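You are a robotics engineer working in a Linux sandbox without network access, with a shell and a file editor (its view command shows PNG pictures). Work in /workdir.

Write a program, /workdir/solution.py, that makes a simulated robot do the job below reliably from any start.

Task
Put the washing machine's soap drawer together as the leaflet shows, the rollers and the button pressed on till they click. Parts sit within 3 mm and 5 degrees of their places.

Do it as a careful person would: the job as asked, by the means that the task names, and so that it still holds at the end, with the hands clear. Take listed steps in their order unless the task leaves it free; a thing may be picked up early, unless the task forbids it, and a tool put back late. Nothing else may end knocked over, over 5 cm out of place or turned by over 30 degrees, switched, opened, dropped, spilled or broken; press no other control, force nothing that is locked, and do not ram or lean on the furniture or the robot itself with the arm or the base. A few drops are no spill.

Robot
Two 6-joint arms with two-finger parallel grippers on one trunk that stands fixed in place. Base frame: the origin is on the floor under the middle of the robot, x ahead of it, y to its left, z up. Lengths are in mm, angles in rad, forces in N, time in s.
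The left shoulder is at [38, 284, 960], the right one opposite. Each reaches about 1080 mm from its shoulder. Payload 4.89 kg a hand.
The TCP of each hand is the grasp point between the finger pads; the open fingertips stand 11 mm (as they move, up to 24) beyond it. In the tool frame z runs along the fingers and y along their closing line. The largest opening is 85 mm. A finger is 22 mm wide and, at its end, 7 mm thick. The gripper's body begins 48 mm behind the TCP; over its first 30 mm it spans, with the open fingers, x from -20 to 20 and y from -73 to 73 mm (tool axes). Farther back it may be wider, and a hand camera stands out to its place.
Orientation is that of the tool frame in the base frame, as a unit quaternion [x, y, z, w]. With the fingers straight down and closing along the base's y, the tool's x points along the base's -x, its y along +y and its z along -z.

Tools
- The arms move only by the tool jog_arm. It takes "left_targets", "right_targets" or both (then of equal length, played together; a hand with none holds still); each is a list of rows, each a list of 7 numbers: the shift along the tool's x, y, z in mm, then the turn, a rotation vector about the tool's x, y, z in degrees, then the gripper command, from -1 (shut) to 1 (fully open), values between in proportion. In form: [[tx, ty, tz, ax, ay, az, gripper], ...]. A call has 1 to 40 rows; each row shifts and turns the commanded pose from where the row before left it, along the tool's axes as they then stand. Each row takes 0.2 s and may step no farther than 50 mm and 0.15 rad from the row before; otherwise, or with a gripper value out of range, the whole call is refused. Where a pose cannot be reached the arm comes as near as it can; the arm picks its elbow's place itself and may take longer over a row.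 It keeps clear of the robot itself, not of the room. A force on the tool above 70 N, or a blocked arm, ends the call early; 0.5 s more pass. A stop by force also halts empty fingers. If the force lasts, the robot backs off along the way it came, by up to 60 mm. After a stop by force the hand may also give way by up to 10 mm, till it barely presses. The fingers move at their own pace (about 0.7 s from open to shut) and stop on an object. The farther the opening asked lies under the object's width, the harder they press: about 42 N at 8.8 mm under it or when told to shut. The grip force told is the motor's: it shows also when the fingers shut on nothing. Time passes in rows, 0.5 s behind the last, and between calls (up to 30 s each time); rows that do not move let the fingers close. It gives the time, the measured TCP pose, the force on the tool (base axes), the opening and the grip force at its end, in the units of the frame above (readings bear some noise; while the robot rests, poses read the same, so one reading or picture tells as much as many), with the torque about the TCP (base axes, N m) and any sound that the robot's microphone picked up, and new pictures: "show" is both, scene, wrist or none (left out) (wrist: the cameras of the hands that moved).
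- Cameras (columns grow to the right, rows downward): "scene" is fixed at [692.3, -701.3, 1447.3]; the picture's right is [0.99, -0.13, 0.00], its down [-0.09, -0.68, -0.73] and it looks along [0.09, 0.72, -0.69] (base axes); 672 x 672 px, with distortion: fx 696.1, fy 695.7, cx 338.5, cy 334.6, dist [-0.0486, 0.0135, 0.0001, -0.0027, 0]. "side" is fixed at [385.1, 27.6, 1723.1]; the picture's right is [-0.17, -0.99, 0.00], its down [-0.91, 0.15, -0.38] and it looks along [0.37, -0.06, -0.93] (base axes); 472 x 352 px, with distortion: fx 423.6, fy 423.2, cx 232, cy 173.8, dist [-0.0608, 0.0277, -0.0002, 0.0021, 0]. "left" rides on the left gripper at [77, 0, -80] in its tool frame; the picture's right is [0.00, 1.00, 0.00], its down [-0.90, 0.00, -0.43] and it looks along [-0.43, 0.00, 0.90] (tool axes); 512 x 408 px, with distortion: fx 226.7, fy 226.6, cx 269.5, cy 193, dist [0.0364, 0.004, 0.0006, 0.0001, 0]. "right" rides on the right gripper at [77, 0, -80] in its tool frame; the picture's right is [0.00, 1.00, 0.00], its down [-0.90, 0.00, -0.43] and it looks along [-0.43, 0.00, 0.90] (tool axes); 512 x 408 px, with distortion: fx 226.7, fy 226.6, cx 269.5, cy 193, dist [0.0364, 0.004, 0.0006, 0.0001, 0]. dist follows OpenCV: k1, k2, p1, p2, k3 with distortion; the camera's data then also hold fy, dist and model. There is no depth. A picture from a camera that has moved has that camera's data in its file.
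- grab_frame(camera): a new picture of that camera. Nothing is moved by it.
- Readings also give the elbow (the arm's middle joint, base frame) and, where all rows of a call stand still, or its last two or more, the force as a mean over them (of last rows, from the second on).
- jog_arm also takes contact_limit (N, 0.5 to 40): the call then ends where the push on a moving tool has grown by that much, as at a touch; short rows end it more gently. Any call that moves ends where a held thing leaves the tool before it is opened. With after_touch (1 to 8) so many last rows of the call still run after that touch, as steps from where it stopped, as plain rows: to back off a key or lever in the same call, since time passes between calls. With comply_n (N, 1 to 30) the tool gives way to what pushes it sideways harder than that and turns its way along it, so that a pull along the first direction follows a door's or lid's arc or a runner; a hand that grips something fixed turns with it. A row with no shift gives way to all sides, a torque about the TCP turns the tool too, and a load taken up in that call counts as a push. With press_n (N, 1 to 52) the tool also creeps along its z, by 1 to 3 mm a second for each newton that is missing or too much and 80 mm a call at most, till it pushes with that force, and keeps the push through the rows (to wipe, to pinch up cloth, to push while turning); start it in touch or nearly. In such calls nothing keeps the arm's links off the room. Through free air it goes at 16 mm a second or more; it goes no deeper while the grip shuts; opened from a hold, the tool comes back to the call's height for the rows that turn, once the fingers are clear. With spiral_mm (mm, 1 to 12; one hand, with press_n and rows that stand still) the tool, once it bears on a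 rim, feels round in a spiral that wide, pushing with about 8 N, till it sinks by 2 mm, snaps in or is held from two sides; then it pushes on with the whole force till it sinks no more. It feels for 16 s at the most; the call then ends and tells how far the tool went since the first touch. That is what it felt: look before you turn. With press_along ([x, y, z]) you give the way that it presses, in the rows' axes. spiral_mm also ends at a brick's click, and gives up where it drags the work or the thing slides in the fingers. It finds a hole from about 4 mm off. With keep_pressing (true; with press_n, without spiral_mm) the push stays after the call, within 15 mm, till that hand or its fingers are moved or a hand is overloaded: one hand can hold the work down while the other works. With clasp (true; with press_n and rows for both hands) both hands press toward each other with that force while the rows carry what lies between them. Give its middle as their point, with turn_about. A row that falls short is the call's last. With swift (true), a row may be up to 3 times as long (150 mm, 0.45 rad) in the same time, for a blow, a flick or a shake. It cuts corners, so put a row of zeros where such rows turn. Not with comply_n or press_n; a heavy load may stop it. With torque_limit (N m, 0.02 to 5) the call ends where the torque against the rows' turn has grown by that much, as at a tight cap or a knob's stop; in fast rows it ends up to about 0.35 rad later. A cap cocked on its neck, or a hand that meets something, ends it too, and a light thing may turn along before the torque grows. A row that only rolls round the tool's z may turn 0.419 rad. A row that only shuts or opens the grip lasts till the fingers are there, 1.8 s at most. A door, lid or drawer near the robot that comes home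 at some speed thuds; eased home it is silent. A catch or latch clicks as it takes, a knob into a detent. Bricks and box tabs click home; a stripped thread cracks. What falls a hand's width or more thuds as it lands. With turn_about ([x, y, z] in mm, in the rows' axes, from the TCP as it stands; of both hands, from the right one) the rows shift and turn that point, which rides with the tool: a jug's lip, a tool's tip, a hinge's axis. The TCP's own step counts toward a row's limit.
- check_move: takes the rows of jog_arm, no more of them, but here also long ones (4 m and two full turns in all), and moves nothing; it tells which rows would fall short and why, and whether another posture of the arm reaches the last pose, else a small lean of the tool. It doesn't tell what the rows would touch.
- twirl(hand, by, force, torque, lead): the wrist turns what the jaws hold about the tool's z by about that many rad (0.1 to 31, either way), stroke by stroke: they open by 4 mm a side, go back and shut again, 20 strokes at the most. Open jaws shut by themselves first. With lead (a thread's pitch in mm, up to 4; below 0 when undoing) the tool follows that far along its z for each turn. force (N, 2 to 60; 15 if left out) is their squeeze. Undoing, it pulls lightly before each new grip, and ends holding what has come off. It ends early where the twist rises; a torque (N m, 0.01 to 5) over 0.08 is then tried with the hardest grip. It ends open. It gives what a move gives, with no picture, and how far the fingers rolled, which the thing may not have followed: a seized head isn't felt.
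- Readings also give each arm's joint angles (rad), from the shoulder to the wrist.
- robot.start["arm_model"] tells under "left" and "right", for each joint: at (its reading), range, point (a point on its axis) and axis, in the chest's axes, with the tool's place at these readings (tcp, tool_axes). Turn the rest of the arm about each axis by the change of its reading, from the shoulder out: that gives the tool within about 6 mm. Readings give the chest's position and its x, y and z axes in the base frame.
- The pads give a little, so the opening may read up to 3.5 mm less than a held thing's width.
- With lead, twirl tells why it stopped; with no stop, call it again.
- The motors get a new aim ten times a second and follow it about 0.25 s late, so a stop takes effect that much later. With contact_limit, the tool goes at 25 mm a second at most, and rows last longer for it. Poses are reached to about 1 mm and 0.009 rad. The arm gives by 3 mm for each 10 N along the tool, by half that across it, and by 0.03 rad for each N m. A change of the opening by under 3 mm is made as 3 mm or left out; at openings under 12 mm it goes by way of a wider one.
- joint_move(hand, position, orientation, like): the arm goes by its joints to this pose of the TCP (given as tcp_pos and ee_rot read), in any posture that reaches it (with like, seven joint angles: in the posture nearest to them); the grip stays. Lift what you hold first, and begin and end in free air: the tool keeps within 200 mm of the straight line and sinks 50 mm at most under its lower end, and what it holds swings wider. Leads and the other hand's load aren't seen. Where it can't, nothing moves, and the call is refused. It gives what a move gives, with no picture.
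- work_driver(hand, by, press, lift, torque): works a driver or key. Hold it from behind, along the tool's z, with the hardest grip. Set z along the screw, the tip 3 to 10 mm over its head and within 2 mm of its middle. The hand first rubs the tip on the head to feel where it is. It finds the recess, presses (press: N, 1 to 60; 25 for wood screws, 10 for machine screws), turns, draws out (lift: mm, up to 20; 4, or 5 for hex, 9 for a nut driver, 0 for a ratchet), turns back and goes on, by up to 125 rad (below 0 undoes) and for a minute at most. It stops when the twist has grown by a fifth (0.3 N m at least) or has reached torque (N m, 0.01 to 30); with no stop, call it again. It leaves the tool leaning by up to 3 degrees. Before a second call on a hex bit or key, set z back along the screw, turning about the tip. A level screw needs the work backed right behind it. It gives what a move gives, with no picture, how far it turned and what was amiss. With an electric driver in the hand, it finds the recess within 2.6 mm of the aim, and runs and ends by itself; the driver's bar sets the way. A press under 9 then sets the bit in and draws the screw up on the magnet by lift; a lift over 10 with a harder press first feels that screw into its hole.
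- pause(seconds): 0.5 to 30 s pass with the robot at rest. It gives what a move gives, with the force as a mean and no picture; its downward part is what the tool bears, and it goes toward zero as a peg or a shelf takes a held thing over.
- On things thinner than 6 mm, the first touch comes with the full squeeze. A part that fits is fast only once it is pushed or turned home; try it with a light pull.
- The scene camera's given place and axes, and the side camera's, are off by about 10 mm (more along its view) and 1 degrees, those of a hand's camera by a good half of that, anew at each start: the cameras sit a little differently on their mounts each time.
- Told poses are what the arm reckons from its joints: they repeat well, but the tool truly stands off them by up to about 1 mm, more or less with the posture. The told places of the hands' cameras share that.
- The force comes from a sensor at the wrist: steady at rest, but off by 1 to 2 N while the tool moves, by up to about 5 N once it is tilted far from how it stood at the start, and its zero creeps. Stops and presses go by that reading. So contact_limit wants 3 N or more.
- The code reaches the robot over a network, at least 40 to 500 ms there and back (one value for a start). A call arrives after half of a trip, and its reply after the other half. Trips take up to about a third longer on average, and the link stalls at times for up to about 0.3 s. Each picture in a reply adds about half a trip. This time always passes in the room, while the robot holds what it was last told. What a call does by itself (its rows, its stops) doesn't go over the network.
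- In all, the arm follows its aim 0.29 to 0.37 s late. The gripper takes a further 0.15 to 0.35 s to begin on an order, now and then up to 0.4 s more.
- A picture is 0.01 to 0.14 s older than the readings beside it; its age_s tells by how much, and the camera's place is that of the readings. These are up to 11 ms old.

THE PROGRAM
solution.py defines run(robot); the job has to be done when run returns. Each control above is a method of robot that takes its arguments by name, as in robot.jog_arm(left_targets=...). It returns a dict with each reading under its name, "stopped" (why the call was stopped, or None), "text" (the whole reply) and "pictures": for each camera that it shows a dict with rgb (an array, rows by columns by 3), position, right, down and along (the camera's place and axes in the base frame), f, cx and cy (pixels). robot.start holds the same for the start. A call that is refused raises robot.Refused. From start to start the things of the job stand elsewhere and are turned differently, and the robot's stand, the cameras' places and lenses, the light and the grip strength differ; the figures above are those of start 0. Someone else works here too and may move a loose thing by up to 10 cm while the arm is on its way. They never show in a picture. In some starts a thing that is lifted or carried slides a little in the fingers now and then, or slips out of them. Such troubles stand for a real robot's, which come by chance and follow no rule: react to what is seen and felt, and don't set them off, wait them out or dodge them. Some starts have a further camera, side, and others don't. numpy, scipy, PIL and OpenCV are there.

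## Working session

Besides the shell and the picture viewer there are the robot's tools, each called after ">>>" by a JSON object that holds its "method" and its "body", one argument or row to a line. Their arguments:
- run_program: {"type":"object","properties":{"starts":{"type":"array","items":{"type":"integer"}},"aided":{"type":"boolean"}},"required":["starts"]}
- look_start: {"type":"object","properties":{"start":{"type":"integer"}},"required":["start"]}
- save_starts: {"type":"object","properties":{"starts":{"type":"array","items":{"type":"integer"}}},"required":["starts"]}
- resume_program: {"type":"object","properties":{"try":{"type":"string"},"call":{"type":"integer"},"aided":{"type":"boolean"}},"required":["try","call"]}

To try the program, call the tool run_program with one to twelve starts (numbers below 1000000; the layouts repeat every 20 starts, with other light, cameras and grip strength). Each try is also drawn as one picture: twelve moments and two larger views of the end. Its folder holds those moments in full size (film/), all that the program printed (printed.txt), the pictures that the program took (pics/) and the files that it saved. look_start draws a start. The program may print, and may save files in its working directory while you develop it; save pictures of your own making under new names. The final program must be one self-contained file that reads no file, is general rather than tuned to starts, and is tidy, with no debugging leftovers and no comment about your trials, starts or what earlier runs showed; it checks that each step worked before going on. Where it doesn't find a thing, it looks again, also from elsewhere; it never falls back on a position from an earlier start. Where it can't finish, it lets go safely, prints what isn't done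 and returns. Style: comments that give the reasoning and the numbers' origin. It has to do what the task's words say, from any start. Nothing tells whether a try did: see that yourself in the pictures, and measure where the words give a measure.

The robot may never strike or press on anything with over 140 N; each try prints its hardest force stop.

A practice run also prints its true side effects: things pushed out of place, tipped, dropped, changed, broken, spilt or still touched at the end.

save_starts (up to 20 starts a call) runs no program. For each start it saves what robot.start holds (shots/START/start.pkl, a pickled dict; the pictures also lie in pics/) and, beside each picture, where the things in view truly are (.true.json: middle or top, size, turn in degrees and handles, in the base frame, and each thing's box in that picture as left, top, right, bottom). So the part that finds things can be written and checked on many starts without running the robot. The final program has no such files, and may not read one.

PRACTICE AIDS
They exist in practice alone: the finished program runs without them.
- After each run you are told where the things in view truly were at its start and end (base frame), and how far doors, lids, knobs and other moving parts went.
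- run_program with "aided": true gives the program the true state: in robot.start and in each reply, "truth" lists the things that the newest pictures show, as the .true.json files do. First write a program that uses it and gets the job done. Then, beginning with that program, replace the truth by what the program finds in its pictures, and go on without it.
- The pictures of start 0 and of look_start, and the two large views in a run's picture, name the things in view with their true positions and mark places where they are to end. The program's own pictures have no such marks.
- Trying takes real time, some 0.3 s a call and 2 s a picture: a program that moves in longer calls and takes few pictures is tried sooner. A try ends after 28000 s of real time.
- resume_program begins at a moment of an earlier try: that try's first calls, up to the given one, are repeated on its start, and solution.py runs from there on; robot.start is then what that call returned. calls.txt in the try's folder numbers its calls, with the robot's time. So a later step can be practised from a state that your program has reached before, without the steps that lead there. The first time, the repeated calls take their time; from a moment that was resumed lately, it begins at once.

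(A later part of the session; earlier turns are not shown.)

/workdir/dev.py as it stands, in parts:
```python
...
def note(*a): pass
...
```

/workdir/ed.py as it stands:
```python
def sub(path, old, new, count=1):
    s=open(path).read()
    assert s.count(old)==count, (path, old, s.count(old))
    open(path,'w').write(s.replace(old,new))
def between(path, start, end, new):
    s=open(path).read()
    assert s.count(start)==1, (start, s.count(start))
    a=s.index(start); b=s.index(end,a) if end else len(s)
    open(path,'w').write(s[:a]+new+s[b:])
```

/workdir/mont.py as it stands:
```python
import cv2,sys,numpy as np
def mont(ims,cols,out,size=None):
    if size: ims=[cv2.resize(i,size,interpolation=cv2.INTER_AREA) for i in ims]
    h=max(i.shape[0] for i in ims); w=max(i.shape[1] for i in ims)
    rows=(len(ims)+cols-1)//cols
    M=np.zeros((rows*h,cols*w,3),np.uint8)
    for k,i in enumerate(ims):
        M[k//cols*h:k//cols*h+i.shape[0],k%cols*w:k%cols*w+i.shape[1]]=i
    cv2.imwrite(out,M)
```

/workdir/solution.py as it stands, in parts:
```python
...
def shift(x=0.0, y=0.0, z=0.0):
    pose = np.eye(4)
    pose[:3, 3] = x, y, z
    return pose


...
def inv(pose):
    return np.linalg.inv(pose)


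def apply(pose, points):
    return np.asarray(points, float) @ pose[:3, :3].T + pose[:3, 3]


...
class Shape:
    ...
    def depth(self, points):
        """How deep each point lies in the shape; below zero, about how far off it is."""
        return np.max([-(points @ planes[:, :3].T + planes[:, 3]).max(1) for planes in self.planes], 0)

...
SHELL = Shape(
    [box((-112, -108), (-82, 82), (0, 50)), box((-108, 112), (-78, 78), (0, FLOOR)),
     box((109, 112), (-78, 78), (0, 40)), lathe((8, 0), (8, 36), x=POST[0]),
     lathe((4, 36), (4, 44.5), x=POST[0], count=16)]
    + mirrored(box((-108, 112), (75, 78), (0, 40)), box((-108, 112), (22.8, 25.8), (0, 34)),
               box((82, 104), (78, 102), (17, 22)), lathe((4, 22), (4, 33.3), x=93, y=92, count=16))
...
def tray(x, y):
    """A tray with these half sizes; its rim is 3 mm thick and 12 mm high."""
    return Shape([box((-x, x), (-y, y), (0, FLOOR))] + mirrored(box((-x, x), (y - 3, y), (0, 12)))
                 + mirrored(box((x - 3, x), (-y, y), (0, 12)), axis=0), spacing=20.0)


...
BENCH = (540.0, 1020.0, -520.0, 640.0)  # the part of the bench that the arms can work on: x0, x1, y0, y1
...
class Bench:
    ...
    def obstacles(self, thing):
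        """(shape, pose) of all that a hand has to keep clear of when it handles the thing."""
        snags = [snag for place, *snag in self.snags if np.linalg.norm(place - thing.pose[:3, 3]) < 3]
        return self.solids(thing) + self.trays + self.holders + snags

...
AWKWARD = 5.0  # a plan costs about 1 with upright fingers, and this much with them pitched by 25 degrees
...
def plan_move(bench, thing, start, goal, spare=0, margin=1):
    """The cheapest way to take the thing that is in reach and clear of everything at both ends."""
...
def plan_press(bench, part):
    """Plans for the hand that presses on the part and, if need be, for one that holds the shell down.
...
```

View /workdir/v/a.png

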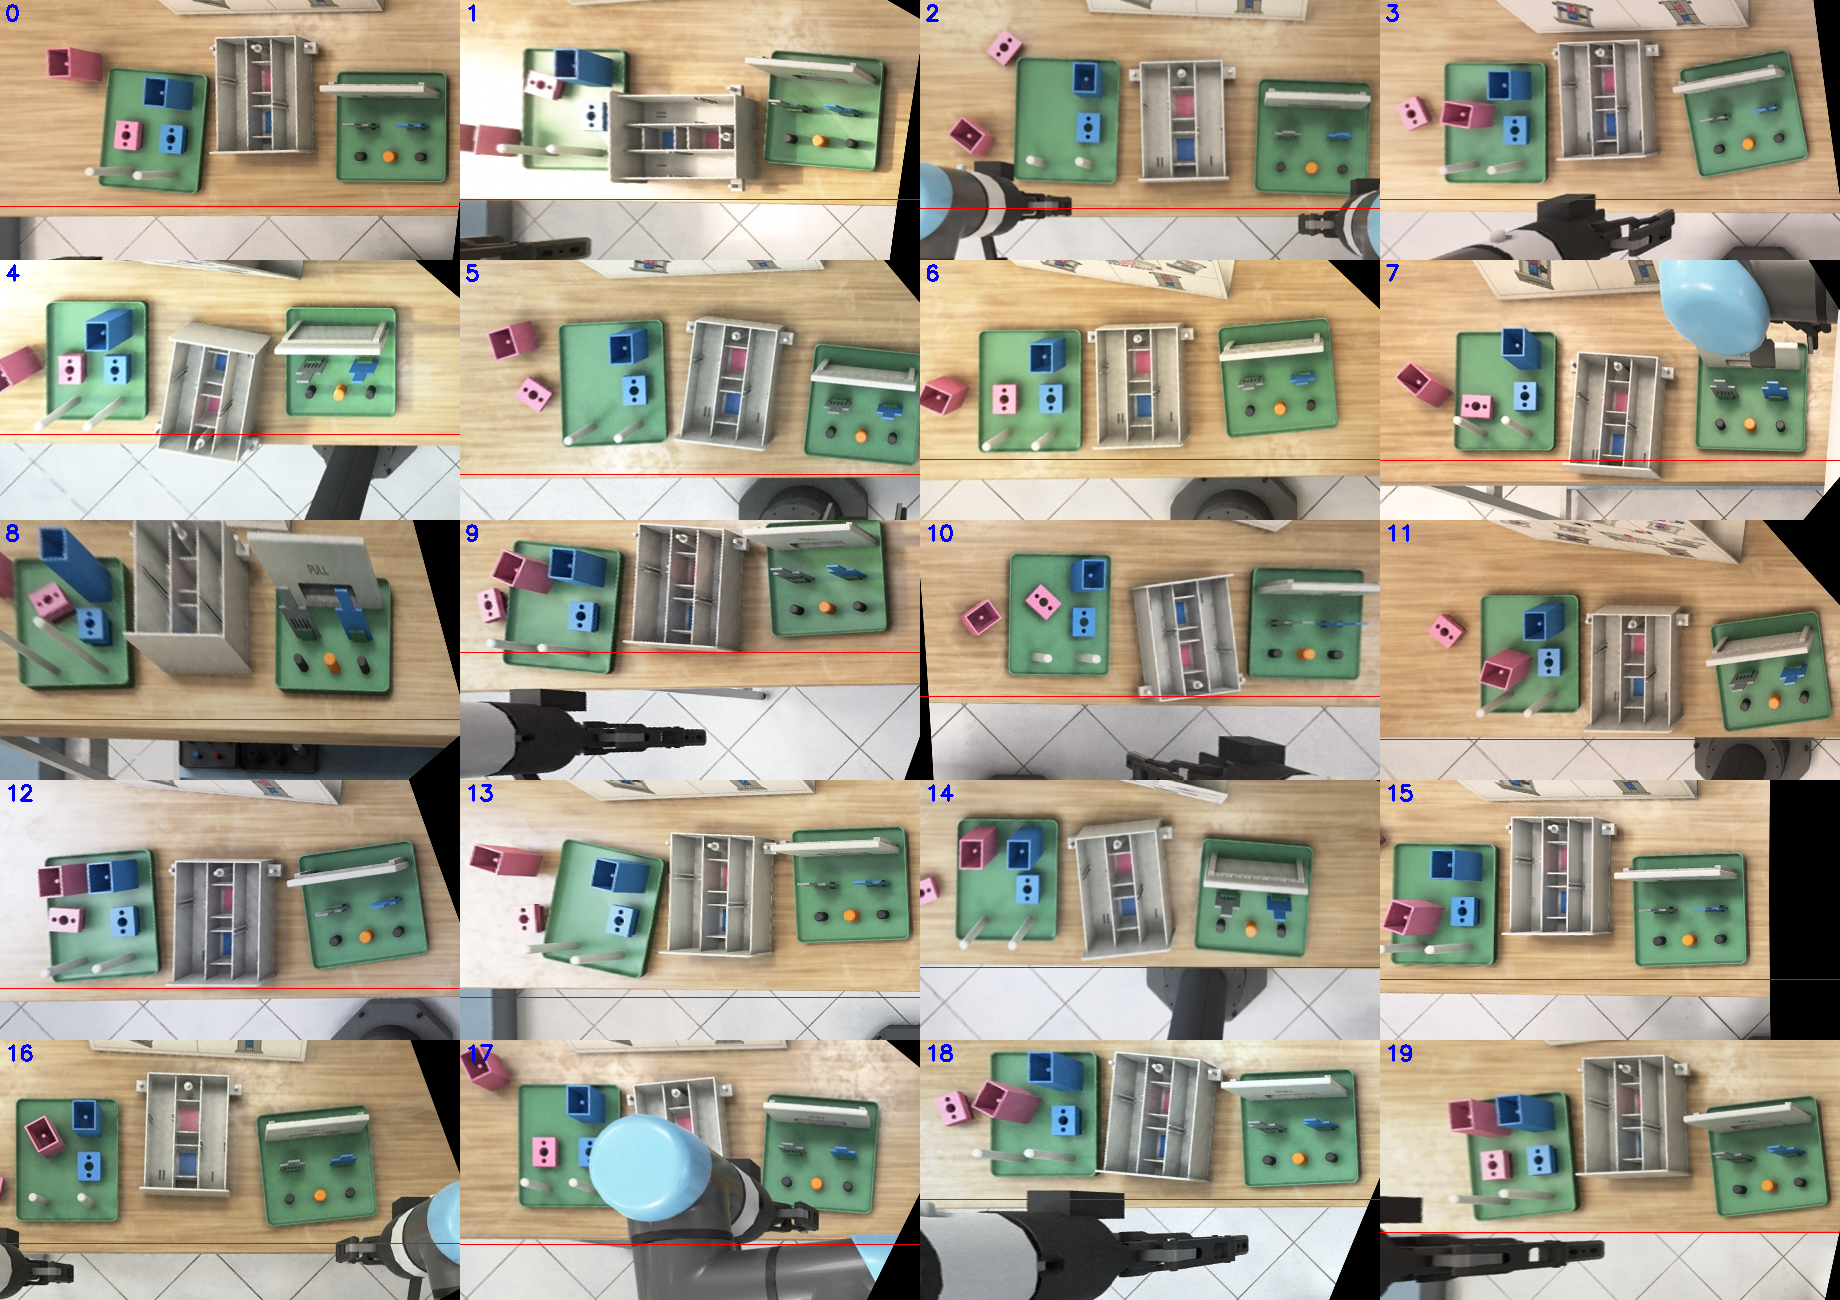

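```bash
cd /workdir && PYTHONPATH=. python3 - <<'E'
from ed import *
between('src/h_job.py','    def draw_shell_nearer(self):','            plan = plan_move(self, self.shell, self.shell.pose, goal)','''    def is_hard_to_reach(self):
        """Whether the shell's pins take fingers pitched by over 16 degrees, or the panel a stretched arm."""
        panel = self.parts[-1]
        note("reach", [plan_press(self, part)[0].cost for part in self.parts if part.clicks])
        return (max(plan_press(self, part)[0].cost for part in self.parts if part.clicks) > 2.3
                or panel.pose is not None and plan_move(self, panel, panel.pose, panel.home).cost > AWKWARD)

    def draw_shell_nearer(self):
        """Slides the shell up to 4 cm toward the robot if its far end is hard to reach."""
        others = self.obstacles(self.shell)
        # The bench goes on for about 35 mm in front of the nearer tray.
        edge = min((apply(pose, shape.corners)[:, 0].min() - 35 for shape, pose in self.trays), default=BENCH[0])

        def room(pose):
            return min([8] + [-shape.depth(apply(inv(other) @ pose, SHELL.points)).max() for shape, other in others])

        for _ in range(2):
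            way = min(apply(self.shell.pose, SHELL.corners)[:, 0].min() - edge, 40)
            if way < 10 or not self.is_hard_to_reach():
                return
            goal = max((shift(-way, y) @ self.shell.pose for y in (0, 10, -10)), key=room)
''')
E
python3 final.py && diff sol_041.py solution.py; cp solution.py sol_042.py
```

```text
1992 lines; longest 122 False
never read {'run', '_'}
[]
1699,1703c1699,1700
<     def draw_shell_nearer(self):
<         """Slides the shell 4 cm toward the robot if its far end is hard to reach.
< 
<         That is so where the pins take fingers pitched by over 16 degrees, or the panel a stretched arm.
<         """
---
>     def is_hard_to_reach(self):
>         """Whether the shell's pins take fingers pitched by over 16 degrees, or the panel a stretched arm."""
1705,1707c1702,1706
<         if (max(plan_press(self, part)[0].cost for part in self.parts if part.clicks) < 2.3
<                 and (panel.pose is None or plan_move(self, panel, panel.pose, panel.home).cost < AWKWARD)):
<             return
---
>         return (max(plan_press(self, part)[0].cost for part in self.parts if part.clicks) > 2.3
>                 or panel.pose is not None and plan_move(self, panel, panel.pose, panel.home).cost > AWKWARD)
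> 
>     def draw_shell_nearer(self):
>         """Slides the shell up to 4 cm toward the robot if its far end is hard to reach."""
1708a1708,1709
>         # The bench goes on for about 35 mm in front of the nearer tray.
>         edge = min((apply(pose, shape.corners)[:, 0].min() - 35 for shape, pose in self.trays), default=BENCH[0])
1714c1715,1718
<             goal = max((shift(-40, y) @ self.shell.pose for y in (0, 10, -10)), key=room)
---
>             way = min(apply(self.shell.pose, SHELL.corners)[:, 0].min() - edge, 40)
>             if way < 10 or not self.is_hard_to_reach():
>                 return
>             goal = max((shift(-way, y) @ self.shell.pose for y in (0, 10, -10)), key=room)
```

>>> {"method": "run_program", "body": {
  "starts": [8409,6518]
}}

```text
start 8409: the program ran to its end; ended at 742 s after 334 calls; force stops 0; side effects: none; picture: runs/042_start8409/film.png
truly, at the start (base frame, mm): soap drawer shell middle [853.0, -31.0, 765.0], turned -95.0 degrees; blue softener insert middle [894.0, 166.0, 766.0], turned -97.0 degrees; white siphon tube middle [737.0, 184.0, 774.0], turned -97.0 degrees; blue softener cover middle [807.0, 176.0, 750.0], turned -97.0 degrees; pink bleach insert middle [887.0, 262.0, 766.0], turned -116.0 degrees; white siphon tube middle [748.0, 274.0, 774.0], turned -97.0 degrees; pink bleach cover middle [830.0, 348.0, 749.0], turned -78.0 degrees; blue liquid flap middle [878.0, -330.0, 772.0], turned -88.0 degrees; grey prewash comb middle [874.0, -230.0, 772.0], turned -88.0 degrees; white front panel middle [945.0, -277.0, 778.0], turned -88.0 degrees; black guide roller middle [814.0, -223.0, 751.0], turned -88.0 degrees; black guide roller middle [819.0, -343.0, 751.0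], turned -88.0 degrees; orange release button middle [816.0, -283.0, 752.0], turned -88.0 degrees; cup tray middle [826.0, 219.0, 746.0], turned -97.0 degrees; panel tray middle [876.0, -280.0, 749.0], turned -88.0 degrees
truly, at the end (base frame, mm): soap drawer shell middle [816.0, -31.0, 765.0], turned -95.0 degrees; blue softener insert middle [767.0, -28.0, 766.0], turned -95.0 degrees; white siphon tube middle [853.0, -35.0, 780.0], turned -133.0 degrees; blue softener cover middle [766.0, -27.0, 789.0], turned -95.0 degrees; pink bleach insert middle [852.0, -35.0, 766.0], turned -95.0 degrees; white siphon tube middle [767.0, -28.0, 780.0], turned -117.0 degrees; pink bleach cover middle [852.0, -34.0, 788.0], turned -95.0 degrees; blue liquid flap middle [851.0, 16.0, 772.0], turned -95.0 degrees; grey prewash comb middle [794.0, -80.0, 772.0], turned -95.0 degrees; white front panel middle [703.0, -22.0, 774.0], turned -95.0 degrees; black guide roller middle [916.0, 53.0, 770.0], turned -141.0 degrees; black guide roller middle [901.0, -131.0, 770.0], turned -2.0 degrees; orange release button middle [905.0, -39.0, 784.0], turned -80.0 degrees
The soap drawer is put together.

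start 6518: the program ran to its end; ended at 825 s after 376 calls; force stops 0; side effects: none; picture: runs/042_start6518/film.png
truly, at the start (base frame, mm): soap drawer shell middle [838.0, -26.0, 765.0], turned -96.0 degrees; blue softener insert middle [924.0, 165.0, 766.0], turned -90.0 degrees; white siphon tube middle [766.0, 165.0, 774.0], turned -90.0 degrees; blue softener cover middle [836.0, 165.0, 750.0], turned -90.0 degrees; pink bleach insert middle [867.0, 255.0, 766.0], turned -118.0 degrees; white siphon tube middle [766.0, 255.0, 774.0], turned -90.0 degrees; pink bleach cover middle [861.0, 382.0, 747.0], turned 109.0 degrees; blue liquid flap middle [825.0, -327.0, 772.0], turned -88.0 degrees; grey prewash comb middle [821.0, -227.0, 772.0], turned -88.0 degrees; white front panel middle [891.0, -274.0, 778.0], turned -88.0 degrees; black guide roller middle [760.0, -220.0, 751.0], turned -88.0 degrees; black guide roller middle [765.0, -340.0, 751.0], turned -88.0 degrees; orange release button middle [763.0, -280.0, 752.0], turned -88.0 degrees; panel tray middle [823.0, -277.0, 749.0], turned -88.0 degrees
truly, at the end (base frame, mm): soap drawer shell middle [800.0, -28.0, 765.0], turned -95.0 degrees; blue softener insert middle [751.0, -25.0, 766.0], turned -95.0 degrees; white siphon tube middle [837.0, -32.0, 780.0], turned -111.0 degrees; blue softener cover middle [751.0, -25.0, 788.0], turned -94.0 degrees; pink bleach insert middle [837.0, -32.0, 766.0], turned -94.0 degrees; white siphon tube middle [751.0, -25.0, 780.0], turned -99.0 degrees; pink bleach cover middle [837.0, -32.0, 788.0], turned 85.0 degrees; blue liquid flap middle [836.0, 20.0, 772.0], turned -95.0 degrees; grey prewash comb middle [777.0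, -76.0, 772.0], turned -95.0 degrees; white front panel middle [687.0, -18.0, 774.0], turned -95.0 degrees; black guide roller middle [900.0, 56.0, 770.0], turned -139.0 degrees; black guide roller middle [885.0, -127.0, 770.0], turned -2.0 degrees; orange release button middle [890.0, -36.0, 784.0], turned -63.0 degrees; panel tray middle [823.0, -277.0, 749.0], turned -88.0 degrees
right roller: it is not where it was
The soap drawer is put together.
```

>>> {"method": "run_program", "body": {
  "starts": [10000,10101,10202,10303,10404,10515,10617,10719,10809,10918,11014,11110]
}}

```text
start 10000: the program ran to its end; ended at 874 s after 372 calls; force stops 0; side effects: none; picture: runs/043_start10000/film.png
truly, at the start (base frame, mm): soap drawer shell middle [810.0, -39.0, 765.0], turned -89.0 degrees; blue softener insert middle [814.0, 146.0, 766.0], turned -95.0 degrees; white siphon tube middle [656.0, 160.0, 774.0], turned -95.0 degrees; blue softener cover middle [726.0, 154.0, 750.0], turned -95.0 degrees; pink bleach insert middle [872.0, 338.0, 762.0], turned 92.0 degrees; white siphon tube middle [664.0, 250.0, 774.0], turned -95.0 degrees; pink bleach cover middle [734.0, 244.0, 750.0], turned -95.0 degrees; blue liquid flap middle [749.0, -330.0, 772.0], turned -91.0 degrees; grey prewash comb middle [750.0, -230.0, 772.0], turned -91.0 degrees; white front panel middle [818.0, -281.0, 778.0], turned -91.0 degrees; black guide roller middle [690.0, -220.0, 751.0], turned -91.0 degrees; black guide roller middle [689.0, -340.0, 751.0], turned -91.0 degrees; orange release button middle [689.0, -280.0, 752.0], turned -91.0 degrees; panel tray middle [749.0, -280.0, 749.0], turned -91.0 degrees; cup tray middle [744.0, 198.0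, 746.0], turned -95.0 degrees
truly, at the end (base frame, mm): soap drawer shell middle [810.0, -38.0, 765.0], turned -89.0 degrees; blue softener insert middle [760.0, -39.0, 766.0], turned -89.0 degrees; white siphon tube middle [847.0, -37.0, 780.0], turned -104.0 degrees; blue softener cover middle [760.0, -39.0, 788.0], turned -89.0 degrees; pink bleach insert middle [846.0, -37.0, 766.0], turned 91.0 degrees; white siphon tube middle [761.0, -39.0, 780.0], turned -131.0 degrees; pink bleach cover middle [847.0, -37.0, 789.0], turned -89.0 degrees; blue liquid flap middle [840.0, 14.0, 772.0], turned -89.0 degrees; grey prewash comb middle [793.0, -88.0, 772.0], turned -88.0 degrees; white front panel middle [696.0, -40.0, 774.0], turned -89.0 degrees; black guide roller middle [901.0, 57.0, 770.0], turned -135.0 degrees; black guide roller middle [905.0, -127.0, 770.0], turned 180.0 degrees; orange release button middle [900.0, -35.0, 784.0], turned -89.0 degrees; panel tray middle [749.0, -280.0, 749.0], turned -91.0 degrees; cup tray middle [744.0, 198.0, 746.0], turned -95.0 degrees
The soap drawer is put together.

start 10101: the program ran to its end; ended at 701 s after 345 calls; force stops 0; side effects: none; picture: runs/043_start10101/film.png
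truly, at the start (base frame, mm): soap drawer shell middle [695.0, 21.0, 765.0], turned -179.0 degrees; blue softener insert middle [824.0, 215.0, 766.0], turned -90.0 degrees; white siphon tube middle [666.0, 215.0, 774.0], turned -90.0 degrees; blue softener cover middle [736.0, 215.0, 750.0], turned -90.0 degrees; pink bleach insert middle [686.0, 407.0, 762.0], turned 83.0 degrees; white siphon tube middle [666.0, 305.0, 774.0], turned -90.0 degrees; pink bleach cover middle [795.0, 314.0, 750.0], turned 165.0 degrees; blue liquid flap middle [751.0, -281.0, 772.0], turned -94.0 degrees; grey prewash comb middle [758.0, -181.0, 772.0], turned -94.0 degrees; white front panel middle [823.0, -236.0, 778.0], turned -94.0 degrees; black guide roller middle [698.0, -167.0, 751.0], turned -94.0 degrees; black guide roller middle [691.0, -287.0, 751.0], turned -94.0 degrees; orange release button middle [694.0, -227.0, 752.0], turned -94.0 degrees; panel tray middle [754.0, -231.0, 749.0], turned -94.0 degrees; cup tray middle [750.0, 260.0, 746.0], turned -90.0 degrees
truly, at the end (base frame, mm): soap drawer shell middle [695.0, 21.0, 765.0], turned -178.0 degrees; blue softener insert middle [695.0, 70.0, 766.0], turned 2.0 degrees; white siphon tube middle [697.0, -15.0, 780.0], turned -73.0 degrees; blue softener cover middle [695.0, 70.0, 788.0], turned -178.0 degrees; pink bleach insert middle [697.0, -16.0, 766.0], turned 2.0 degrees; white siphon tube middle [695.0, 70.0, 780.0], turned -86.0 degrees; pink bleach cover middle [697.0, -16.0, 789.0], turned 2.0 degrees; blue liquid flap middle [747.0, -10.0, 772.0], turned 2.0 degrees; grey prewash comb middle [645.0, 37.0, 772.0], turned 2.0 degrees; white front panel middle [692.0, 135.0, 774.0], turned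 -178.0 degrees; black guide roller middle [790.0, -69.0, 770.0], turned -107.0 degrees; black guide roller middle [606.0, -75.0, 770.0], turned -92.0 degrees; orange release button middle [698.0, -69.0, 784.0], turned -3.0 degrees; cup tray middle [750.0, 260.0, 746.0], turned -90.0 degrees; panel tray middle [754.0, -231.0, 749.0], turned -94.0 degrees
The soap drawer is put together.

start 10202: the program ran to its end; ended at 633 s after 300 calls; force stops 0; side effects: none; picture: runs/043_start10202/film.png
truly, at the start (base frame, mm): soap drawer shell middle [751.0, -30.0, 765.0], turned -89.0 degrees; blue softener insert middle [830.0, 151.0, 766.0], turned -92.0 degrees; white siphon tube middle [672.0, 157.0, 774.0], turned -92.0 degrees; blue softener cover middle [742.0, 154.0, 750.0], turned -92.0 degrees; pink bleach insert middle [725.0, 374.0, 762.0], turned -38.0 degrees; white siphon tube middle [676.0, 247.0, 774.0], turned -92.0 degrees; pink bleach cover middle [899.0, 317.0, 747.0], turned 51.0 degrees; blue liquid flap middle [722.0, -329.0, 772.0], turned -92.0 degrees; grey prewash comb middle [726.0, -229.0, 772.0], turned -92.0 degrees; white front panel middle [793.0, -282.0, 778.0], turned -92.0 degrees; black guide roller middle [667.0, -217.0, 751.0], turned -92.0 degrees; black guide roller middle [662.0, -337.0, 751.0], turned -92.0 degrees; orange release button middle [664.0, -277.0, 752.0], turned -92.0 degrees; panel tray middle [724.0, -279.0, 749.0], turned -92.0 degrees; cup tray middle [758.0, 199.0, 746.0], turned -92.0 degrees
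truly, at the end (base frame, mm): soap drawer shell middle [753.0, -29.0, 765.0], turned -88.0 degrees; blue softener insert middle [704.0, -31.0, 766.0], turned -88.0 degrees; white siphon tube middle [790.0, -28.0, 780.0], turned -103.0 degrees; blue softener cover middle [704.0, -31.0, 788.0], turned -88.0 degrees; pink bleach insert middle [790.0, -28.0, 766.0], turned -88.0 degrees; white siphon tube middle [704.0, -31.0, 780.0], turned -120.0 degrees; pink bleach cover middle [790.0, -28.0, 788.0], turned -88.0 degrees; blue liquid flap middle [784.0, 22.0, 772.0], turned -88.0 degrees; grey prewash comb middle [737.0, -79.0, 772.0], turned -88.0 degrees; white front panel middle [640.0, -33.0, 774.0], turned -88.0 degrees; black guide roller middle [843.0, 66.0, 770.0], turned 32.0 degrees; black guide roller middle [849.0, -118.0, 770.0], turned 179.0 degrees; orange release button middle [843.0, -26.0, 784.0], turned -86.0 degrees; panel tray middle [724.0, -279.0, 749.0], turned -92.0 degrees; cup tray middle [758.0, 199.0, 746.0], turned -92.0 degrees
The soap drawer is put together.

start 10303: the program ran to its end; ended at 728 s after 364 calls; force stops 0; side effects: none; picture: runs/043_start10303/film.png
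truly, at the start (base frame, mm): soap drawer shell middle [797.0, 29.0, 765.0], turned -88.0 degrees; blue softener insert middle [824.0, 215.0, 766.0], turned -90.0 degrees; white siphon tube middle [666.0, 215.0, 774.0], turned -90.0 degrees; blue softener cover middle [736.0, 215.0, 750.0], turned -90.0 degrees; pink bleach insert middle [768.0, 295.0, 766.0], turned 170.0 degrees; white siphon tube middle [666.0, 305.0, 774.0], turned -90.0 degrees; pink bleach cover middle [768.0, 423.0, 747.0], turned -65.0 degrees; blue liquid flap middle [780.0, -281.0, 772.0], turned -79.0 degrees; grey prewash comb middle [761.0, -182.0, 772.0], turned -79.0 degrees; white front panel middle [838.0, -219.0, 778.0], turned -79.0 degrees; black guide roller middle [700.0, -184.0, 751.0], turned -79.0 degrees; black guide roller middle [723.0, -302.0, 751.0], turned -79.0 degrees; orange release button middle [711.0, -243.0, 752.0], turned -79.0 degrees; cup tray middle [750.0, 260.0, 746.0], turned -90.0 degrees; panel tray middle [770.0, -231.0, 749.0], turned -79.0 degrees
truly, at the end (base frame, mm): soap drawer shell middle [798.0, 29.0, 765.0], turned -88.0 degrees; blue softener insert middle [749.0, 27.0, 766.0], turned -88.0 degrees; white siphon tube middle [835.0, 31.0, 780.0], turned -121.0 degrees; blue softener cover middle [749.0, 26.0, 788.0], turned -88.0 degrees; pink bleach insert middle [834.0, 31.0, 766.0], turned 92.0 degrees; white siphon tube middle [748.0, 27.0, 780.0], turned -103.0 degrees; pink bleach cover middle [835.0, 31.0, 788.0], turned -88.0 degrees; blue liquid flap middle [828.0, 81.0, 772.0], turned -88.0 degrees; grey prewash comb middle [782.0, -22.0, 772.0], turned -88.0 degrees; white front panel middle [684.0, 25.0, 774.0], turned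 -88.0 degrees; black guide roller middle [887.0, 125.0, 770.0], turned 45.0 degrees; black guide roller middle [894.0, -59.0, 770.0], turned 14.0 degrees; orange release button middle [888.0, 33.0, 784.0], turned -37.0 degrees; cup tray middle [750.0, 260.0, 746.0], turned -90.0 degrees; panel tray middle [770.0, -231.0, 749.0], turned -79.0 degrees
The soap drawer is put together.

start 10404: the program ran to its end; ended at 644 s after 339 calls; force stops 0; side effects: none; picture: runs/043_start10404/film.png
truly, at the start (base frame, mm): soap drawer shell middle [749.0, 64.0, 765.0], turned 80.0 degrees; blue softener insert middle [874.0, 265.0, 766.0], turned -90.0 degrees; white siphon tube middle [716.0, 265.0, 774.0], turned -90.0 degrees; blue softener cover middle [786.0, 265.0, 750.0], turned -90.0 degrees; pink bleach insert middle [789.0, 463.0, 762.0], turned 123.0 degrees; white siphon tube middle [716.0, 355.0, 774.0], turned -90.0 degrees; pink bleach cover middle [786.0, 355.0, 750.0], turned -90.0 degrees; blue liquid flap middle [800.0, -230.0, 772.0], turned -90.0 degrees; grey prewash comb middle [800.0, -130.0, 772.0], turned -90.0 degrees; white front panel middle [869.0, -180.0, 778.0], turned -90.0 degrees; black guide roller middle [740.0, -120.0, 751.0], turned -90.0 degrees; black guide roller middle [740.0, -240.0, 751.0], turned -90.0 degrees; orange release button middle [740.0, -180.0, 752.0], turned -90.0 degrees; panel tray middle [800.0, -180.0, 749.0], turned -90.0 degrees; cup tray middle [800.0, 310.0, 746.0], turned -90.0 degrees
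truly, at the end (base frame, mm): soap drawer shell middle [749.0, 67.0, 765.0], turned 80.0 degrees; blue softener insert middle [799.0, 57.0, 766.0], turned -100.0 degrees; white siphon tube middle [799.0, 57.0, 780.0], turned -100.0 degrees; blue softener cover middle [799.0, 57.0, 788.0], turned -100.0 degrees; pink bleach insert middle [714.0, 72.0, 766.0], turned 80.0 degrees; white siphon tube middle [715.0, 72.0, 780.0], turned -97.0 degrees; pink bleach cover middle [714.0, 72.0, 788.0], turned -100.0 degrees; blue liquid flap middle [709.0, 23.0, 772.0], turned -100.0 degrees; grey prewash comb middle [775.0, 114.0, 772.0], turned -100.0 degrees; white front panel middle [861.0, 47.0, 774.0], turned 80.0 degrees; black guide roller middle [642.0, -8.0, 770.0], turned -26.0 degrees; black guide roller middle [673.0, 173.0, 770.0], turned -8.0 degrees; orange release button middle [660.0, 82.0, 784.0], turned -106.0 degrees; cup tray middle [800.0, 310.0, 746.0], turned -90.0 degrees
pink insert: it is not where it was
The soap drawer is put together.

start 10515: the program ran to its end; ended at 776 s after 361 calls; force stops 0; side effects: none; picture: runs/043_start10515/film.png
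truly, at the start (base frame, mm): soap drawer shell middle [806.0, 119.0, 765.0], turned -90.0 degrees; blue softener insert middle [824.0, 315.0, 766.0], turned -90.0 degrees; white siphon tube middle [666.0, 315.0, 774.0], turned -90.0 degrees; blue softener cover middle [736.0, 315.0, 750.0], turned -90.0 degrees; pink bleach insert middle [724.0, 395.0, 766.0], turned 71.0 degrees; white siphon tube middle [666.0, 405.0, 774.0], turned -90.0 degrees; pink bleach cover middle [883.0, 520.0, 747.0], turned -51.0 degrees; blue liquid flap middle [747.0, -173.0, 772.0], turned -87.0 degrees; grey prewash comb middle [743.0, -73.0, 772.0], turned -87.0 degrees; white front panel middle [813.0, -120.0, 778.0], turned -87.0 degrees; black guide roller middle [682.0, -66.0, 751.0], turned -87.0 degrees; black guide roller middle [688.0, -186.0, 751.0], turned -87.0 degrees; orange release button middle [685.0, -126.0, 752.0], turned -87.0 degrees; panel tray middle [745.0, -123.0, 749.0], turned -87.0 degrees; cup tray middle [750.0, 360.0, 746.0], turned -90.0 degrees
truly, at the end (base frame, mm): soap drawer shell middle [757.0, 140.0, 765.0], turned -91.0 degrees; blue softener insert middle [708.0, 140.0, 766.0], turned -91.0 degrees; white siphon tube middle [709.0, 140.0, 780.0], turned -106.0 degrees; blue softener cover middle [708.0, 141.0, 788.0], turned -91.0 degrees; pink bleach insert middle [794.0, 139.0, 766.0], turned 89.0 degrees; white siphon tube middle [795.0, 139.0, 780.0], turned -120.0 degrees; pink bleach cover middle [794.0, 139.0, 788.0], turned -90.0 degrees; blue liquid flap middle [790.0, 190.0, 772.0], turned -91.0 degrees; grey prewash comb middle [738.0, 90.0, 772.0], turned -91.0 degrees; white front panel middle [644.0, 142.0, 774.0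], turned -91.0 degrees; black guide roller middle [851.0, 231.0, 770.0], turned -148.0 degrees; black guide roller middle [850.0, 47.0, 770.0], turned -143.0 degrees; orange release button middle [847.0, 139.0, 784.0], turned -58.0 degrees; cup tray middle [750.0, 360.0, 746.0], turned -90.0 degrees
shell: it is not where it was
The soap drawer is put together.

start 10617: the program ran to its end; ended at 1231 s after 454 calls; force stops 0; side effects: none; picture: runs/043_start10617/film.png
truly, at the start (base frame, mm): soap drawer shell middle [753.0, 28.0, 765.0], turned -84.0 degrees; blue softener insert middle [824.0, 215.0, 766.0], turned -90.0 degrees; white siphon tube middle [666.0, 215.0, 774.0], turned -90.0 degrees; blue softener cover middle [736.0, 215.0, 750.0], turned -90.0 degrees; pink bleach insert middle [894.0, 413.0, 762.0], turned -64.0 degrees; white siphon tube middle [666.0, 305.0, 774.0], turned -90.0 degrees; pink bleach cover middle [736.0, 305.0, 750.0], turned -90.0 degrees; blue liquid flap middle [734.0, -282.0, 772.0], turned -94.0 degrees; grey prewash comb middle [741.0, -182.0, 772.0], turned -94.0 degrees; white front panel middle [806.0, -237.0, 778.0], turned -94.0 degrees; black guide roller middle [681.0, -168.0, 751.0], turned -94.0 degrees; black guide roller middle [673.0, -288.0, 751.0], turned -94.0 degrees; orange release button middle [677.0, -228.0, 752.0], turned -94.0 degrees; panel tray middle [737.0, -232.0, 749.0], turned -94.0 degrees; cup tray middle [750.0, 260.0, 746.0], turned -90.0 degrees
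truly, at the end (base frame, mm): soap drawer shell middle [753.0, 28.0, 765.0], turned -84.0 degrees; blue softener insert middle [704.0, 22.0, 766.0], turned -84.0 degrees; white siphon tube middle [704.0, 22.0, 780.0], turned -117.0 degrees; blue softener cover middle [704.0, 22.0, 788.0], turned -84.0 degrees; pink bleach insert middle [789.0, 31.0, 766.0], turned -84.0 degrees; white siphon tube middle [790.0, 31.0, 780.0], turned -112.0 degrees; pink bleach cover middle [790.0, 31.0, 788.0], turned -84.0 degrees; blue liquid flap middle [779.0, 81.0, 772.0], turned -84.0 degrees; grey prewash comb middle [740.0, -24.0, 772.0], turned -84.0 degrees; white front panel middle [640.0, 16.0, 774.0], turned -84.0 degrees; black guide roller middle [836.0, 129.0, 770.0], turned -152.0 degrees; black guide roller middle [855.0, -54.0, 770.0], turned 1.0 degrees; orange release button middle [842.0, 37.0, 784.0], turned -57.0 degrees; cup tray middle [750.0, 260.0, 746.0], turned -90.0 degrees; panel tray middle [737.0, -232.0, 749.0], turned -94.0 degrees
panel: the right hand did not get there: stopped in row 3 (right hand): the held thing left the tool; the commanded pose is now the measured one
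panel: it is not in the fingers
panel: it is not in the fingers
panel: it is not in the fingers
The soap drawer is put together.

start 10719: the program ran to its end; ended at 862 s after 355 calls; force stops 0; side effects: none; picture: runs/043_start10719/film.png
truly, at the start (base frame, mm): soap drawer shell middle [843.0, -38.0, 765.0], turned -88.0 degrees; blue softener insert middle [851.0, 167.0, 766.0], turned -84.0 degrees; white siphon tube middle [694.0, 150.0, 774.0], turned -84.0 degrees; blue softener cover middle [764.0, 157.0, 750.0], turned -84.0 degrees; pink bleach insert middle [842.0, 256.0, 766.0], turned -84.0 degrees; white siphon tube middle [685.0, 239.0, 774.0], turned -84.0 degrees; pink bleach cover middle [754.0, 247.0, 750.0], turned -84.0 degrees; blue liquid flap middle [777.0, -333.0, 772.0], turned -83.0 degrees; grey prewash comb middle [766.0, -234.0, 772.0], turned -83.0 degrees; white front panel middle [840.0, -276.0, 778.0], turned -83.0 degrees; black guide roller middle [705.0, -231.0, 751.0], turned -83.0 degrees; black guide roller middle [719.0, -350.0, 751.0], turned -83.0 degrees; orange release button middle [712.0, -290.0, 752.0], turned -83.0 degrees; panel tray middle [772.0, -283.0, 749.0], turned -83.0 degrees; cup tray middle [773.0, 204.0, 746.0], turned -84.0 degrees
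truly, at the end (base frame, mm): soap drawer shell middle [804.0, -39.0, 765.0], turned -88.0 degrees; blue softener insert middle [755.0, -41.0, 766.0], turned -88.0 degrees; white siphon tube middle [841.0, -38.0, 780.0], turned -106.0 degrees; blue softener cover middle [754.0, -41.0, 788.0], turned -88.0 degrees; pink bleach insert middle [841.0, -38.0, 766.0], turned -88.0 degrees; white siphon tube middle [755.0, -40.0, 780.0], turned -117.0 degrees; pink bleach cover middle [840.0, -38.0, 788.0], turned -88.0 degrees; blue liquid flap middle [834.0, 13.0, 772.0], turned -88.0 degrees; grey prewash comb middle [788.0, -90.0, 772.0], turned -88.0 degrees; white front panel middle [690.0, -42.0, 774.0], turned -88.0 degrees; black guide roller middle [893.0, 57.0, 770.0], turned -142.0 degrees; black guide roller middle [900.0, -127.0, 770.0], turned 9.0 degrees; orange release button middle [894.0, -35.0, 784.0], turned -78.0 degrees; panel tray middle [772.0, -283.0, 749.0], turned -83.0 degrees; cup tray middle [773.0, 204.0, 746.0], turned -84.0 degrees
pink insert: it is not where it was
The soap drawer is put together.

start 10809: the program ran to its end; ended at 1089 s after 410 calls; force stops 0; side effects: none; picture: runs/043_start10809/film.png
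truly, at the start (base frame, mm): soap drawer shell middle [853.0, -31.0, 765.0], turned -95.0 degrees; blue softener insert middle [894.0, 166.0, 766.0], turned -97.0 degrees; white siphon tube middle [737.0, 184.0, 774.0], turned -97.0 degrees; blue softener cover middle [807.0, 176.0, 750.0], turned -97.0 degrees; pink bleach insert middle [887.0, 262.0, 766.0], turned -116.0 degrees; white siphon tube middle [748.0, 274.0, 774.0], turned -97.0 degrees; pink bleach cover middle [830.0, 348.0, 749.0], turned -78.0 degrees; blue liquid flap middle [878.0, -330.0, 772.0], turned -88.0 degrees; grey prewash comb middle [874.0, -230.0, 772.0], turned -88.0 degrees; white front panel middle [945.0, -277.0, 778.0], turned -88.0 degrees; black guide roller middle [814.0, -223.0, 751.0], turned -88.0 degrees; black guide roller middle [819.0, -343.0, 751.0], turned -88.0 degrees; orange release button middle [816.0, -283.0, 752.0], turned -88.0 degrees; cup tray middle [826.0, 219.0, 746.0], turned -97.0 degrees
truly, at the end (base frame, mm): soap drawer shell middle [813.0, -30.0, 765.0], turned -95.0 degrees; blue softener insert middle [763.0, -27.0, 766.0], turned -95.0 degrees; white siphon tube middle [849.0, -33.0, 780.0], turned -132.0 degrees; blue softener cover middle [764.0, -27.0, 788.0], turned -95.0 degrees; pink bleach insert middle [849.0, -34.0, 766.0], turned -95.0 degrees; white siphon tube middle [764.0, -27.0, 780.0], turned -113.0 degrees; pink bleach cover middle [849.0, -34.0, 788.0], turned 85.0 degrees; blue liquid flap middle [848.0, 18.0, 772.0], turned -95.0 degrees; grey prewash comb middle [791.0, -79.0, 772.0], turned -95.0 degrees; white front panel middle [699.0, -21.0, 774.0], turned -95.0 degrees; black guide roller middle [913.0,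 54.0, 770.0], turned -138.0 degrees; black guide roller middle [898.0, -129.0, 770.0], turned 178.0 degrees; orange release button middle [902.0, -38.0, 784.0], turned -76.0 degrees
The soap drawer is put together.

start 10918: the program ran to its end; ended at 774 s after 374 calls; force stops 0; side effects: none; picture: runs/043_start10918/film.png
truly, at the start (base frame, mm): soap drawer shell middle [838.0, -26.0, 765.0], turned -96.0 degrees; blue softener insert middle [924.0, 165.0, 766.0], turned -90.0 degrees; white siphon tube middle [766.0, 165.0, 774.0], turned -90.0 degrees; blue softener cover middle [836.0, 165.0, 750.0], turned -90.0 degrees; pink bleach insert middle [867.0, 255.0, 766.0], turned -118.0 degrees; white siphon tube middle [766.0, 255.0, 774.0], turned -90.0 degrees; pink bleach cover middle [861.0, 382.0, 747.0], turned 109.0 degrees; blue liquid flap middle [825.0, -327.0, 772.0], turned -88.0 degrees; grey prewash comb middle [821.0, -227.0, 772.0], turned -88.0 degrees; white front panel middle [891.0, -274.0, 778.0], turned -88.0 degrees; black guide roller middle [760.0, -220.0, 751.0], turned -88.0 degrees; black guide roller middle [765.0, -340.0, 751.0], turned -88.0 degrees; orange release button middle [763.0, -280.0, 752.0], turned -88.0 degrees; panel tray middle [823.0, -277.0, 749.0], turned -88.0 degrees; cup tray middle [850.0, 210.0, 746.0], turned -90.0 degrees
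truly, at the end (base frame, mm): soap drawer shell middle [782.0, -30.0, 765.0], turned -96.0 degrees; blue softener insert middle [733.0, -25.0, 766.0], turned -96.0 degrees; white siphon tube middle [733.0, -25.0, 780.0], turned -105.0 degrees; blue softener cover middle [733.0, -26.0, 788.0], turned -96.0 degrees; pink bleach insert middle [819.0, -34.0, 766.0], turned -96.0 degrees; white siphon tube middle [819.0, -34.0, 780.0], turned -114.0 degrees; pink bleach cover middle [819.0, -34.0, 788.0], turned 84.0 degrees; blue liquid flap middle [820.0, 17.0, 772.0], turned -96.0 degrees; grey prewash comb middle [759.0, -78.0, 772.0], turned -96.0 degrees; white front panel middle [669.0, -18.0, 774.0], turned -96.0 degrees; black guide roller middle [884.0, 52.0, 770.0], turned -141.0 degrees; black guide roller middle [865.0, -131.0, 770.0], turned -2.0 degrees; orange release button middle [872.0, -39.0, 784.0], turned -79.0 degrees; panel tray middle [823.0, -277.0, 749.0], turned -88.0 degrees
shell: it is not where it was
The soap drawer is put together.

start 11014: the program ran to its end; ended at 748 s after 350 calls; force stops 0; side effects: none; picture: runs/043_start11014/film.png
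truly, at the start (base frame, mm): soap drawer shell middle [799.0, 72.0, 765.0], turned -83.0 degrees; blue softener insert middle [874.0, 265.0, 766.0], turned -90.0 degrees; white siphon tube middle [716.0, 265.0, 774.0], turned -90.0 degrees; blue softener cover middle [786.0, 265.0, 750.0], turned -90.0 degrees; pink bleach insert middle [874.0, 355.0, 766.0], turned -90.0 degrees; white siphon tube middle [716.0, 355.0, 774.0], turned -90.0 degrees; pink bleach cover middle [774.0, 478.0, 747.0], turned -159.0 degrees; blue liquid flap middle [766.0, -229.0, 772.0], turned -94.0 degrees; grey prewash comb middle [773.0, -130.0, 772.0], turned -94.0 degrees; white front panel middle [838.0, -184.0, 778.0], turned -94.0 degrees; black guide roller middle [714.0, -116.0, 751.0], turned -94.0 degrees; black guide roller middle [706.0, -235.0, 751.0], turned -94.0 degrees; orange release button middle [710.0, -175.0, 752.0], turned -94.0 degrees; panel tray middle [770.0, -180.0, 749.0], turned -94.0 degrees; cup tray middle [800.0, 310.0, 746.0], turned -90.0 degrees
truly, at the end (base frame, mm): soap drawer shell middle [761.0, 71.0, 765.0], turned -83.0 degrees; blue softener insert middle [713.0, 65.0, 766.0], turned -83.0 degrees; white siphon tube middle [713.0, 64.0, 780.0], turned -118.0 degrees; blue softener cover middle [713.0, 64.0, 788.0], turned -83.0 degrees; pink bleach insert middle [798.0, 74.0, 766.0], turned -83.0 degrees; white siphon tube middle [798.0, 75.0, 780.0], turned -110.0 degrees; pink bleach cover middle [798.0, 74.0, 789.0], turned 96.0 degrees; blue liquid flap middle [788.0, 124.0, 772.0], turned -83.0 degrees; grey prewash comb middle [749.0, 19.0, 772.0], turned -83.0 degrees; white front panel middle [649.0, 58.0, 774.0], turned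 -83.0 degrees; black guide roller middle [843.0, 173.0, 770.0], turned -146.0 degrees; black guide roller middle [864.0, -10.0, 770.0], turned 4.0 degrees; orange release button middle [851.0, 81.0, 784.0], turned -59.0 degrees; cup tray middle [800.0, 310.0, 746.0], turned -90.0 degrees
pink insert: it is not where it was
The soap drawer is put together.

start 11110: the program ran to its end; ended at 643 s after 313 calls; force stops 0; side effects: none; picture: runs/043_start11110/film.png
truly, at the start (base frame, mm): soap drawer shell middle [756.0, -33.0, 765.0], turned 98.0 degrees; blue softener insert middle [874.0, 165.0, 766.0], turned -90.0 degrees; white siphon tube middle [716.0, 165.0, 774.0], turned -90.0 degrees; blue softener cover middle [786.0, 165.0, 750.0], turned -90.0 degrees; pink bleach insert middle [792.0, 371.0, 762.0], turned -143.0 degrees; white siphon tube middle [716.0, 255.0, 774.0], turned -90.0 degrees; pink bleach cover middle [824.0, 245.0, 750.0], turned -42.0 degrees; blue liquid flap middle [787.0, -331.0, 772.0], turned -91.0 degrees; grey prewash comb middle [788.0, -231.0, 772.0], turned -91.0 degrees; white front panel middle [856.0, -281.0, 778.0], turned -91.0 degrees; black guide roller middle [728.0, -220.0, 751.0], turned -91.0 degrees; black guide roller middle [727.0, -340.0, 751.0], turned -91.0 degrees; orange release button middle [727.0, -280.0, 752.0], turned -91.0 degrees; panel tray middle [787.0, -281.0, 749.0], turned -91.0 degrees; cup tray middle [800.0, 210.0, 746.0], turned -90.0 degrees
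truly, at the end (base frame, mm): soap drawer shell middle [758.0, -33.0, 765.0], turned 99.0 degrees; blue softener insert middle [808.0, -26.0, 766.0], turned -81.0 degrees; white siphon tube middle [723.0, -39.0, 780.0], turned -98.0 degrees; blue softener cover middle [808.0, -26.0, 788.0], turned -80.0 degrees; pink bleach insert middle [723.0, -39.0, 766.0], turned 99.0 degrees; white siphon tube middle [808.0, -26.0, 780.0], turned -111.0 degrees; pink bleach cover middle [723.0, -39.0, 789.0], turned -81.0 degrees; blue liquid flap middle [734.0, -87.0, 772.0], turned -81.0 degrees; grey prewash comb middle [768.0, 20.0, 772.0], turned -81.0 degrees; white front panel middle [870.0, -15.0, 774.0], turned 99.0 degrees; black guide roller middle [680.0, -138.0, 770.0], turned -170.0 degrees; black guide roller middle [652.0, 44.0, 770.0], turned 10.0 degrees; orange release button middle [669.0, -46.0, 784.0], turned -90.0 degrees; panel tray middle [787.0, -281.0, 749.0], turned -91.0 degrees
button: it is not where it was
The soap drawer is put together.
```

```bash
cd /workdir && python3 - <<'E'
import cv2,glob,numpy as np
from mont import mont
F=sorted(glob.glob('runs/043_start10617/pics/*.png'));print(len(F))
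F=F[-72:]
ims=[]
for f in F:
    im=cv2.resize(cv2.imread(f)[::-1,::-1],(224,178),interpolation=cv2.INTER_AREA);cv2.putText(im,f.split('/')[-1][:5],(2,172),0,.5,(0,0,255),2);ims.append(im)
mont(ims,9,'v/a.png')
R={8409:"816 -31 765 -95;767 -28 766 -95;853 -35 780 0;766 -27 789 -95;852 -35 766 -95;767 -28 780 0;852 -34 788 -95;851 16 772 -95;794 -80 772 -95;703 -22 774 -95;916 53 770 0;901 -131 770 0;905 -39 784 0",
6518:"800 -28 765 -95;751 -25 766 -95;837 -32 780 0;751 -25 788 -94;837 -32 766 -94;751 -25 780 0;837 -32 788 85;836 20 772 -95;777 -76 772 -95;687 -18 774 -95;900 56 770 0;885 -127 770 0;890 -36 784 0",
10000:"810 -38 765 -89;760 -39 766 -89;847 -37 780 0;760 -39 788 -89;846 -37 766 91;761 -39 780 0;847 -37 789 -89;840 14 772 -89;793 -88 772 -88;696 -40 774 -89;901 57 770 0;905 -127 770 0;900 -35 784 0",
10101:"695 21 765 -178;695 70 766 2;697 -15 780 0;695 70 788 -178;697 -16 766 2;695 70 780 0;697 -16 789 2;747 -10 772 2;645 37 772 2;692 135 774 -178;790 -69 770 0;606 -75 770 0;698 -69 784 0",
10202:"753 -29 765 -88;704 -31 766 -88;790 -28 780 0;704 -31 788 -88;790 -28 766 -88;704 -31 780 0;790 -28 788 -88;784 22 772 -88;737 -79 772 -88;640 -33 774 -88;843 66 770 0;849 -118 770 0;843 -26 784 0",
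10303:"798 29 765 -88;749 27 766 -88;835 31 780 0;749 26 788 -88;834 31 766 92;748 27 780 0;835 31 788 -88;828 81 772 -88;782 -22 772 -88;684 25 774 -88;887 125 770 0;894 -59 770 0;888 33 784 0",
10404:"749 67 765 80;799 57 766 -100;799 57 780 0;799 57 788 -100;714 72 766 80;715 72 780 0;714 72 788 -100;709 23 772 -100;775 114 772 -100;861 47 774 80;642 -8 770 0;673 173 770 0;660 82 784 0",
10515:"757 140 765 -91;708 140 766 -91;709 140 780 0;708 141 788 -91;794 139 766 89;795 139 780 0;794 139 788 -90;790 190 772 -91;738 90 772 -91;644 142 774 -91;851 231 770 0;850 47 770 0;847 139 784 0",
10617:"753 28 765 -84;704 22 766 -84;704 22 780 0;704 22 788 -84;789 31 766 -84;790 31 780 0;790 31 788 -84;779 81 772 -84;740 -24 772 -84;640 16 774 -84;836 129 770 0;855 -54 770 0;842 37 784 0",
10719:"804 -39 765 -88;755 -41 766 -88;841 -38 780 0;754 -41 788 -88;841 -38 766 -88;755 -40 780 0;840 -38 788 -88;834 13 772 -88;788 -90 772 -88;690 -42 774 -88;893 57 770 0;900 -127 770 0;894 -35 784 0",
10809:"813 -30 765 -95;763 -27 766 -95;849 -33 780 0;764 -27 788 -95;849 -34 766 -95;764 -27 780 0;849 -34 788 85;848 18 772 -95;791 -79 772 -95;699 -21 774 -95;913 54 770 0;898 -129 770 0;902 -38 784 0",
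10918:"782 -30 765 -96;733 -25 766 -96;733 -25 780 0;733 -26 788 -96;819 -34 766 -96;819 -34 780 0;819 -34 788 84;820 17 772 -96;759 -78 772 -96;669 -18 774 -96;884 52 770 0;865 -131 770 0;872 -39 784 0",
11014:"761 71 765 -83;713 65 766 -83;713 64 780 0;713 64 788 -83;798 74 766 -83;798 75 780 0;798 74 789 96;788 124 772 -83;749 19 772 -83;649 58 774 -83;843 173 770 0;864 -10 770 0;851 81 784 0",
11110:"758 -33 765 99;808 -26 766 -81;723 -39 780 0;808 -26 788 -80;723 -39 766 99;808 -26 780 0;723 -39 789 -81;734 -87 772 -81;768 20 772 -81;870 -15 774 99;680 -138 770 0;652 44 770 0;669 -46 784 0"}
tube=[(-50,0,15),(36,0,15)];rol=[(93,92,5),(93,-92,5)]
seats=[([(-50,0,1)],180),(tube,0),([(-50,0,23.5)],180),([(36,0,1)],180),(tube,0),([(36,0,23.5)],180),([(32,50.4,7)],180),([(-18,-50.4,7)],180),([(-114,0,9)],360),(rol,0),(rol,0),([(90,0,19)],0)]
for k,t in R.items():
    A=np.array([[float(v) for v in r.split()] for r in t.split(';')]);a=np.radians(A[0,3]+90);M=np.array([[np.cos(a),np.sin(a),0],[-np.sin(a),np.cos(a),0],[0,0,1]])
    d=[min(np.linalg.norm(M@(p[:3]-A[0,:3])-s) for s in S) for p,(S,f) in zip(A[1:],seats)]
    y=[abs((p[3]-A[0,3]+f/2)%f-f/2) for p,(S,f) in zip(A[1:],seats) if f]
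    print(k,'worst %.1f mm, %.0f deg'%(max(d),max(y)))
E
```

```text
179
8409 worst 1.6 mm, 0 deg
6518 worst 1.7 mm, 1 deg
10000 worst 1.5 mm, 1 deg
10101 worst 2.1 mm, 0 deg
10202 worst 1.2 mm, 0 deg
10303 worst 1.7 mm, 0 deg
10404 worst 1.9 mm, 0 deg
10515 worst 2.2 mm, 1 deg
10617 worst 1.5 mm, 0 deg
10719 worst 1.2 mm, 0 deg
10809 worst 1.7 mm, 0 deg
10918 worst 1.5 mm, 0 deg
11014 worst 1.9 mm, 1 deg
11110 worst 1.1 mm, 1 deg
```

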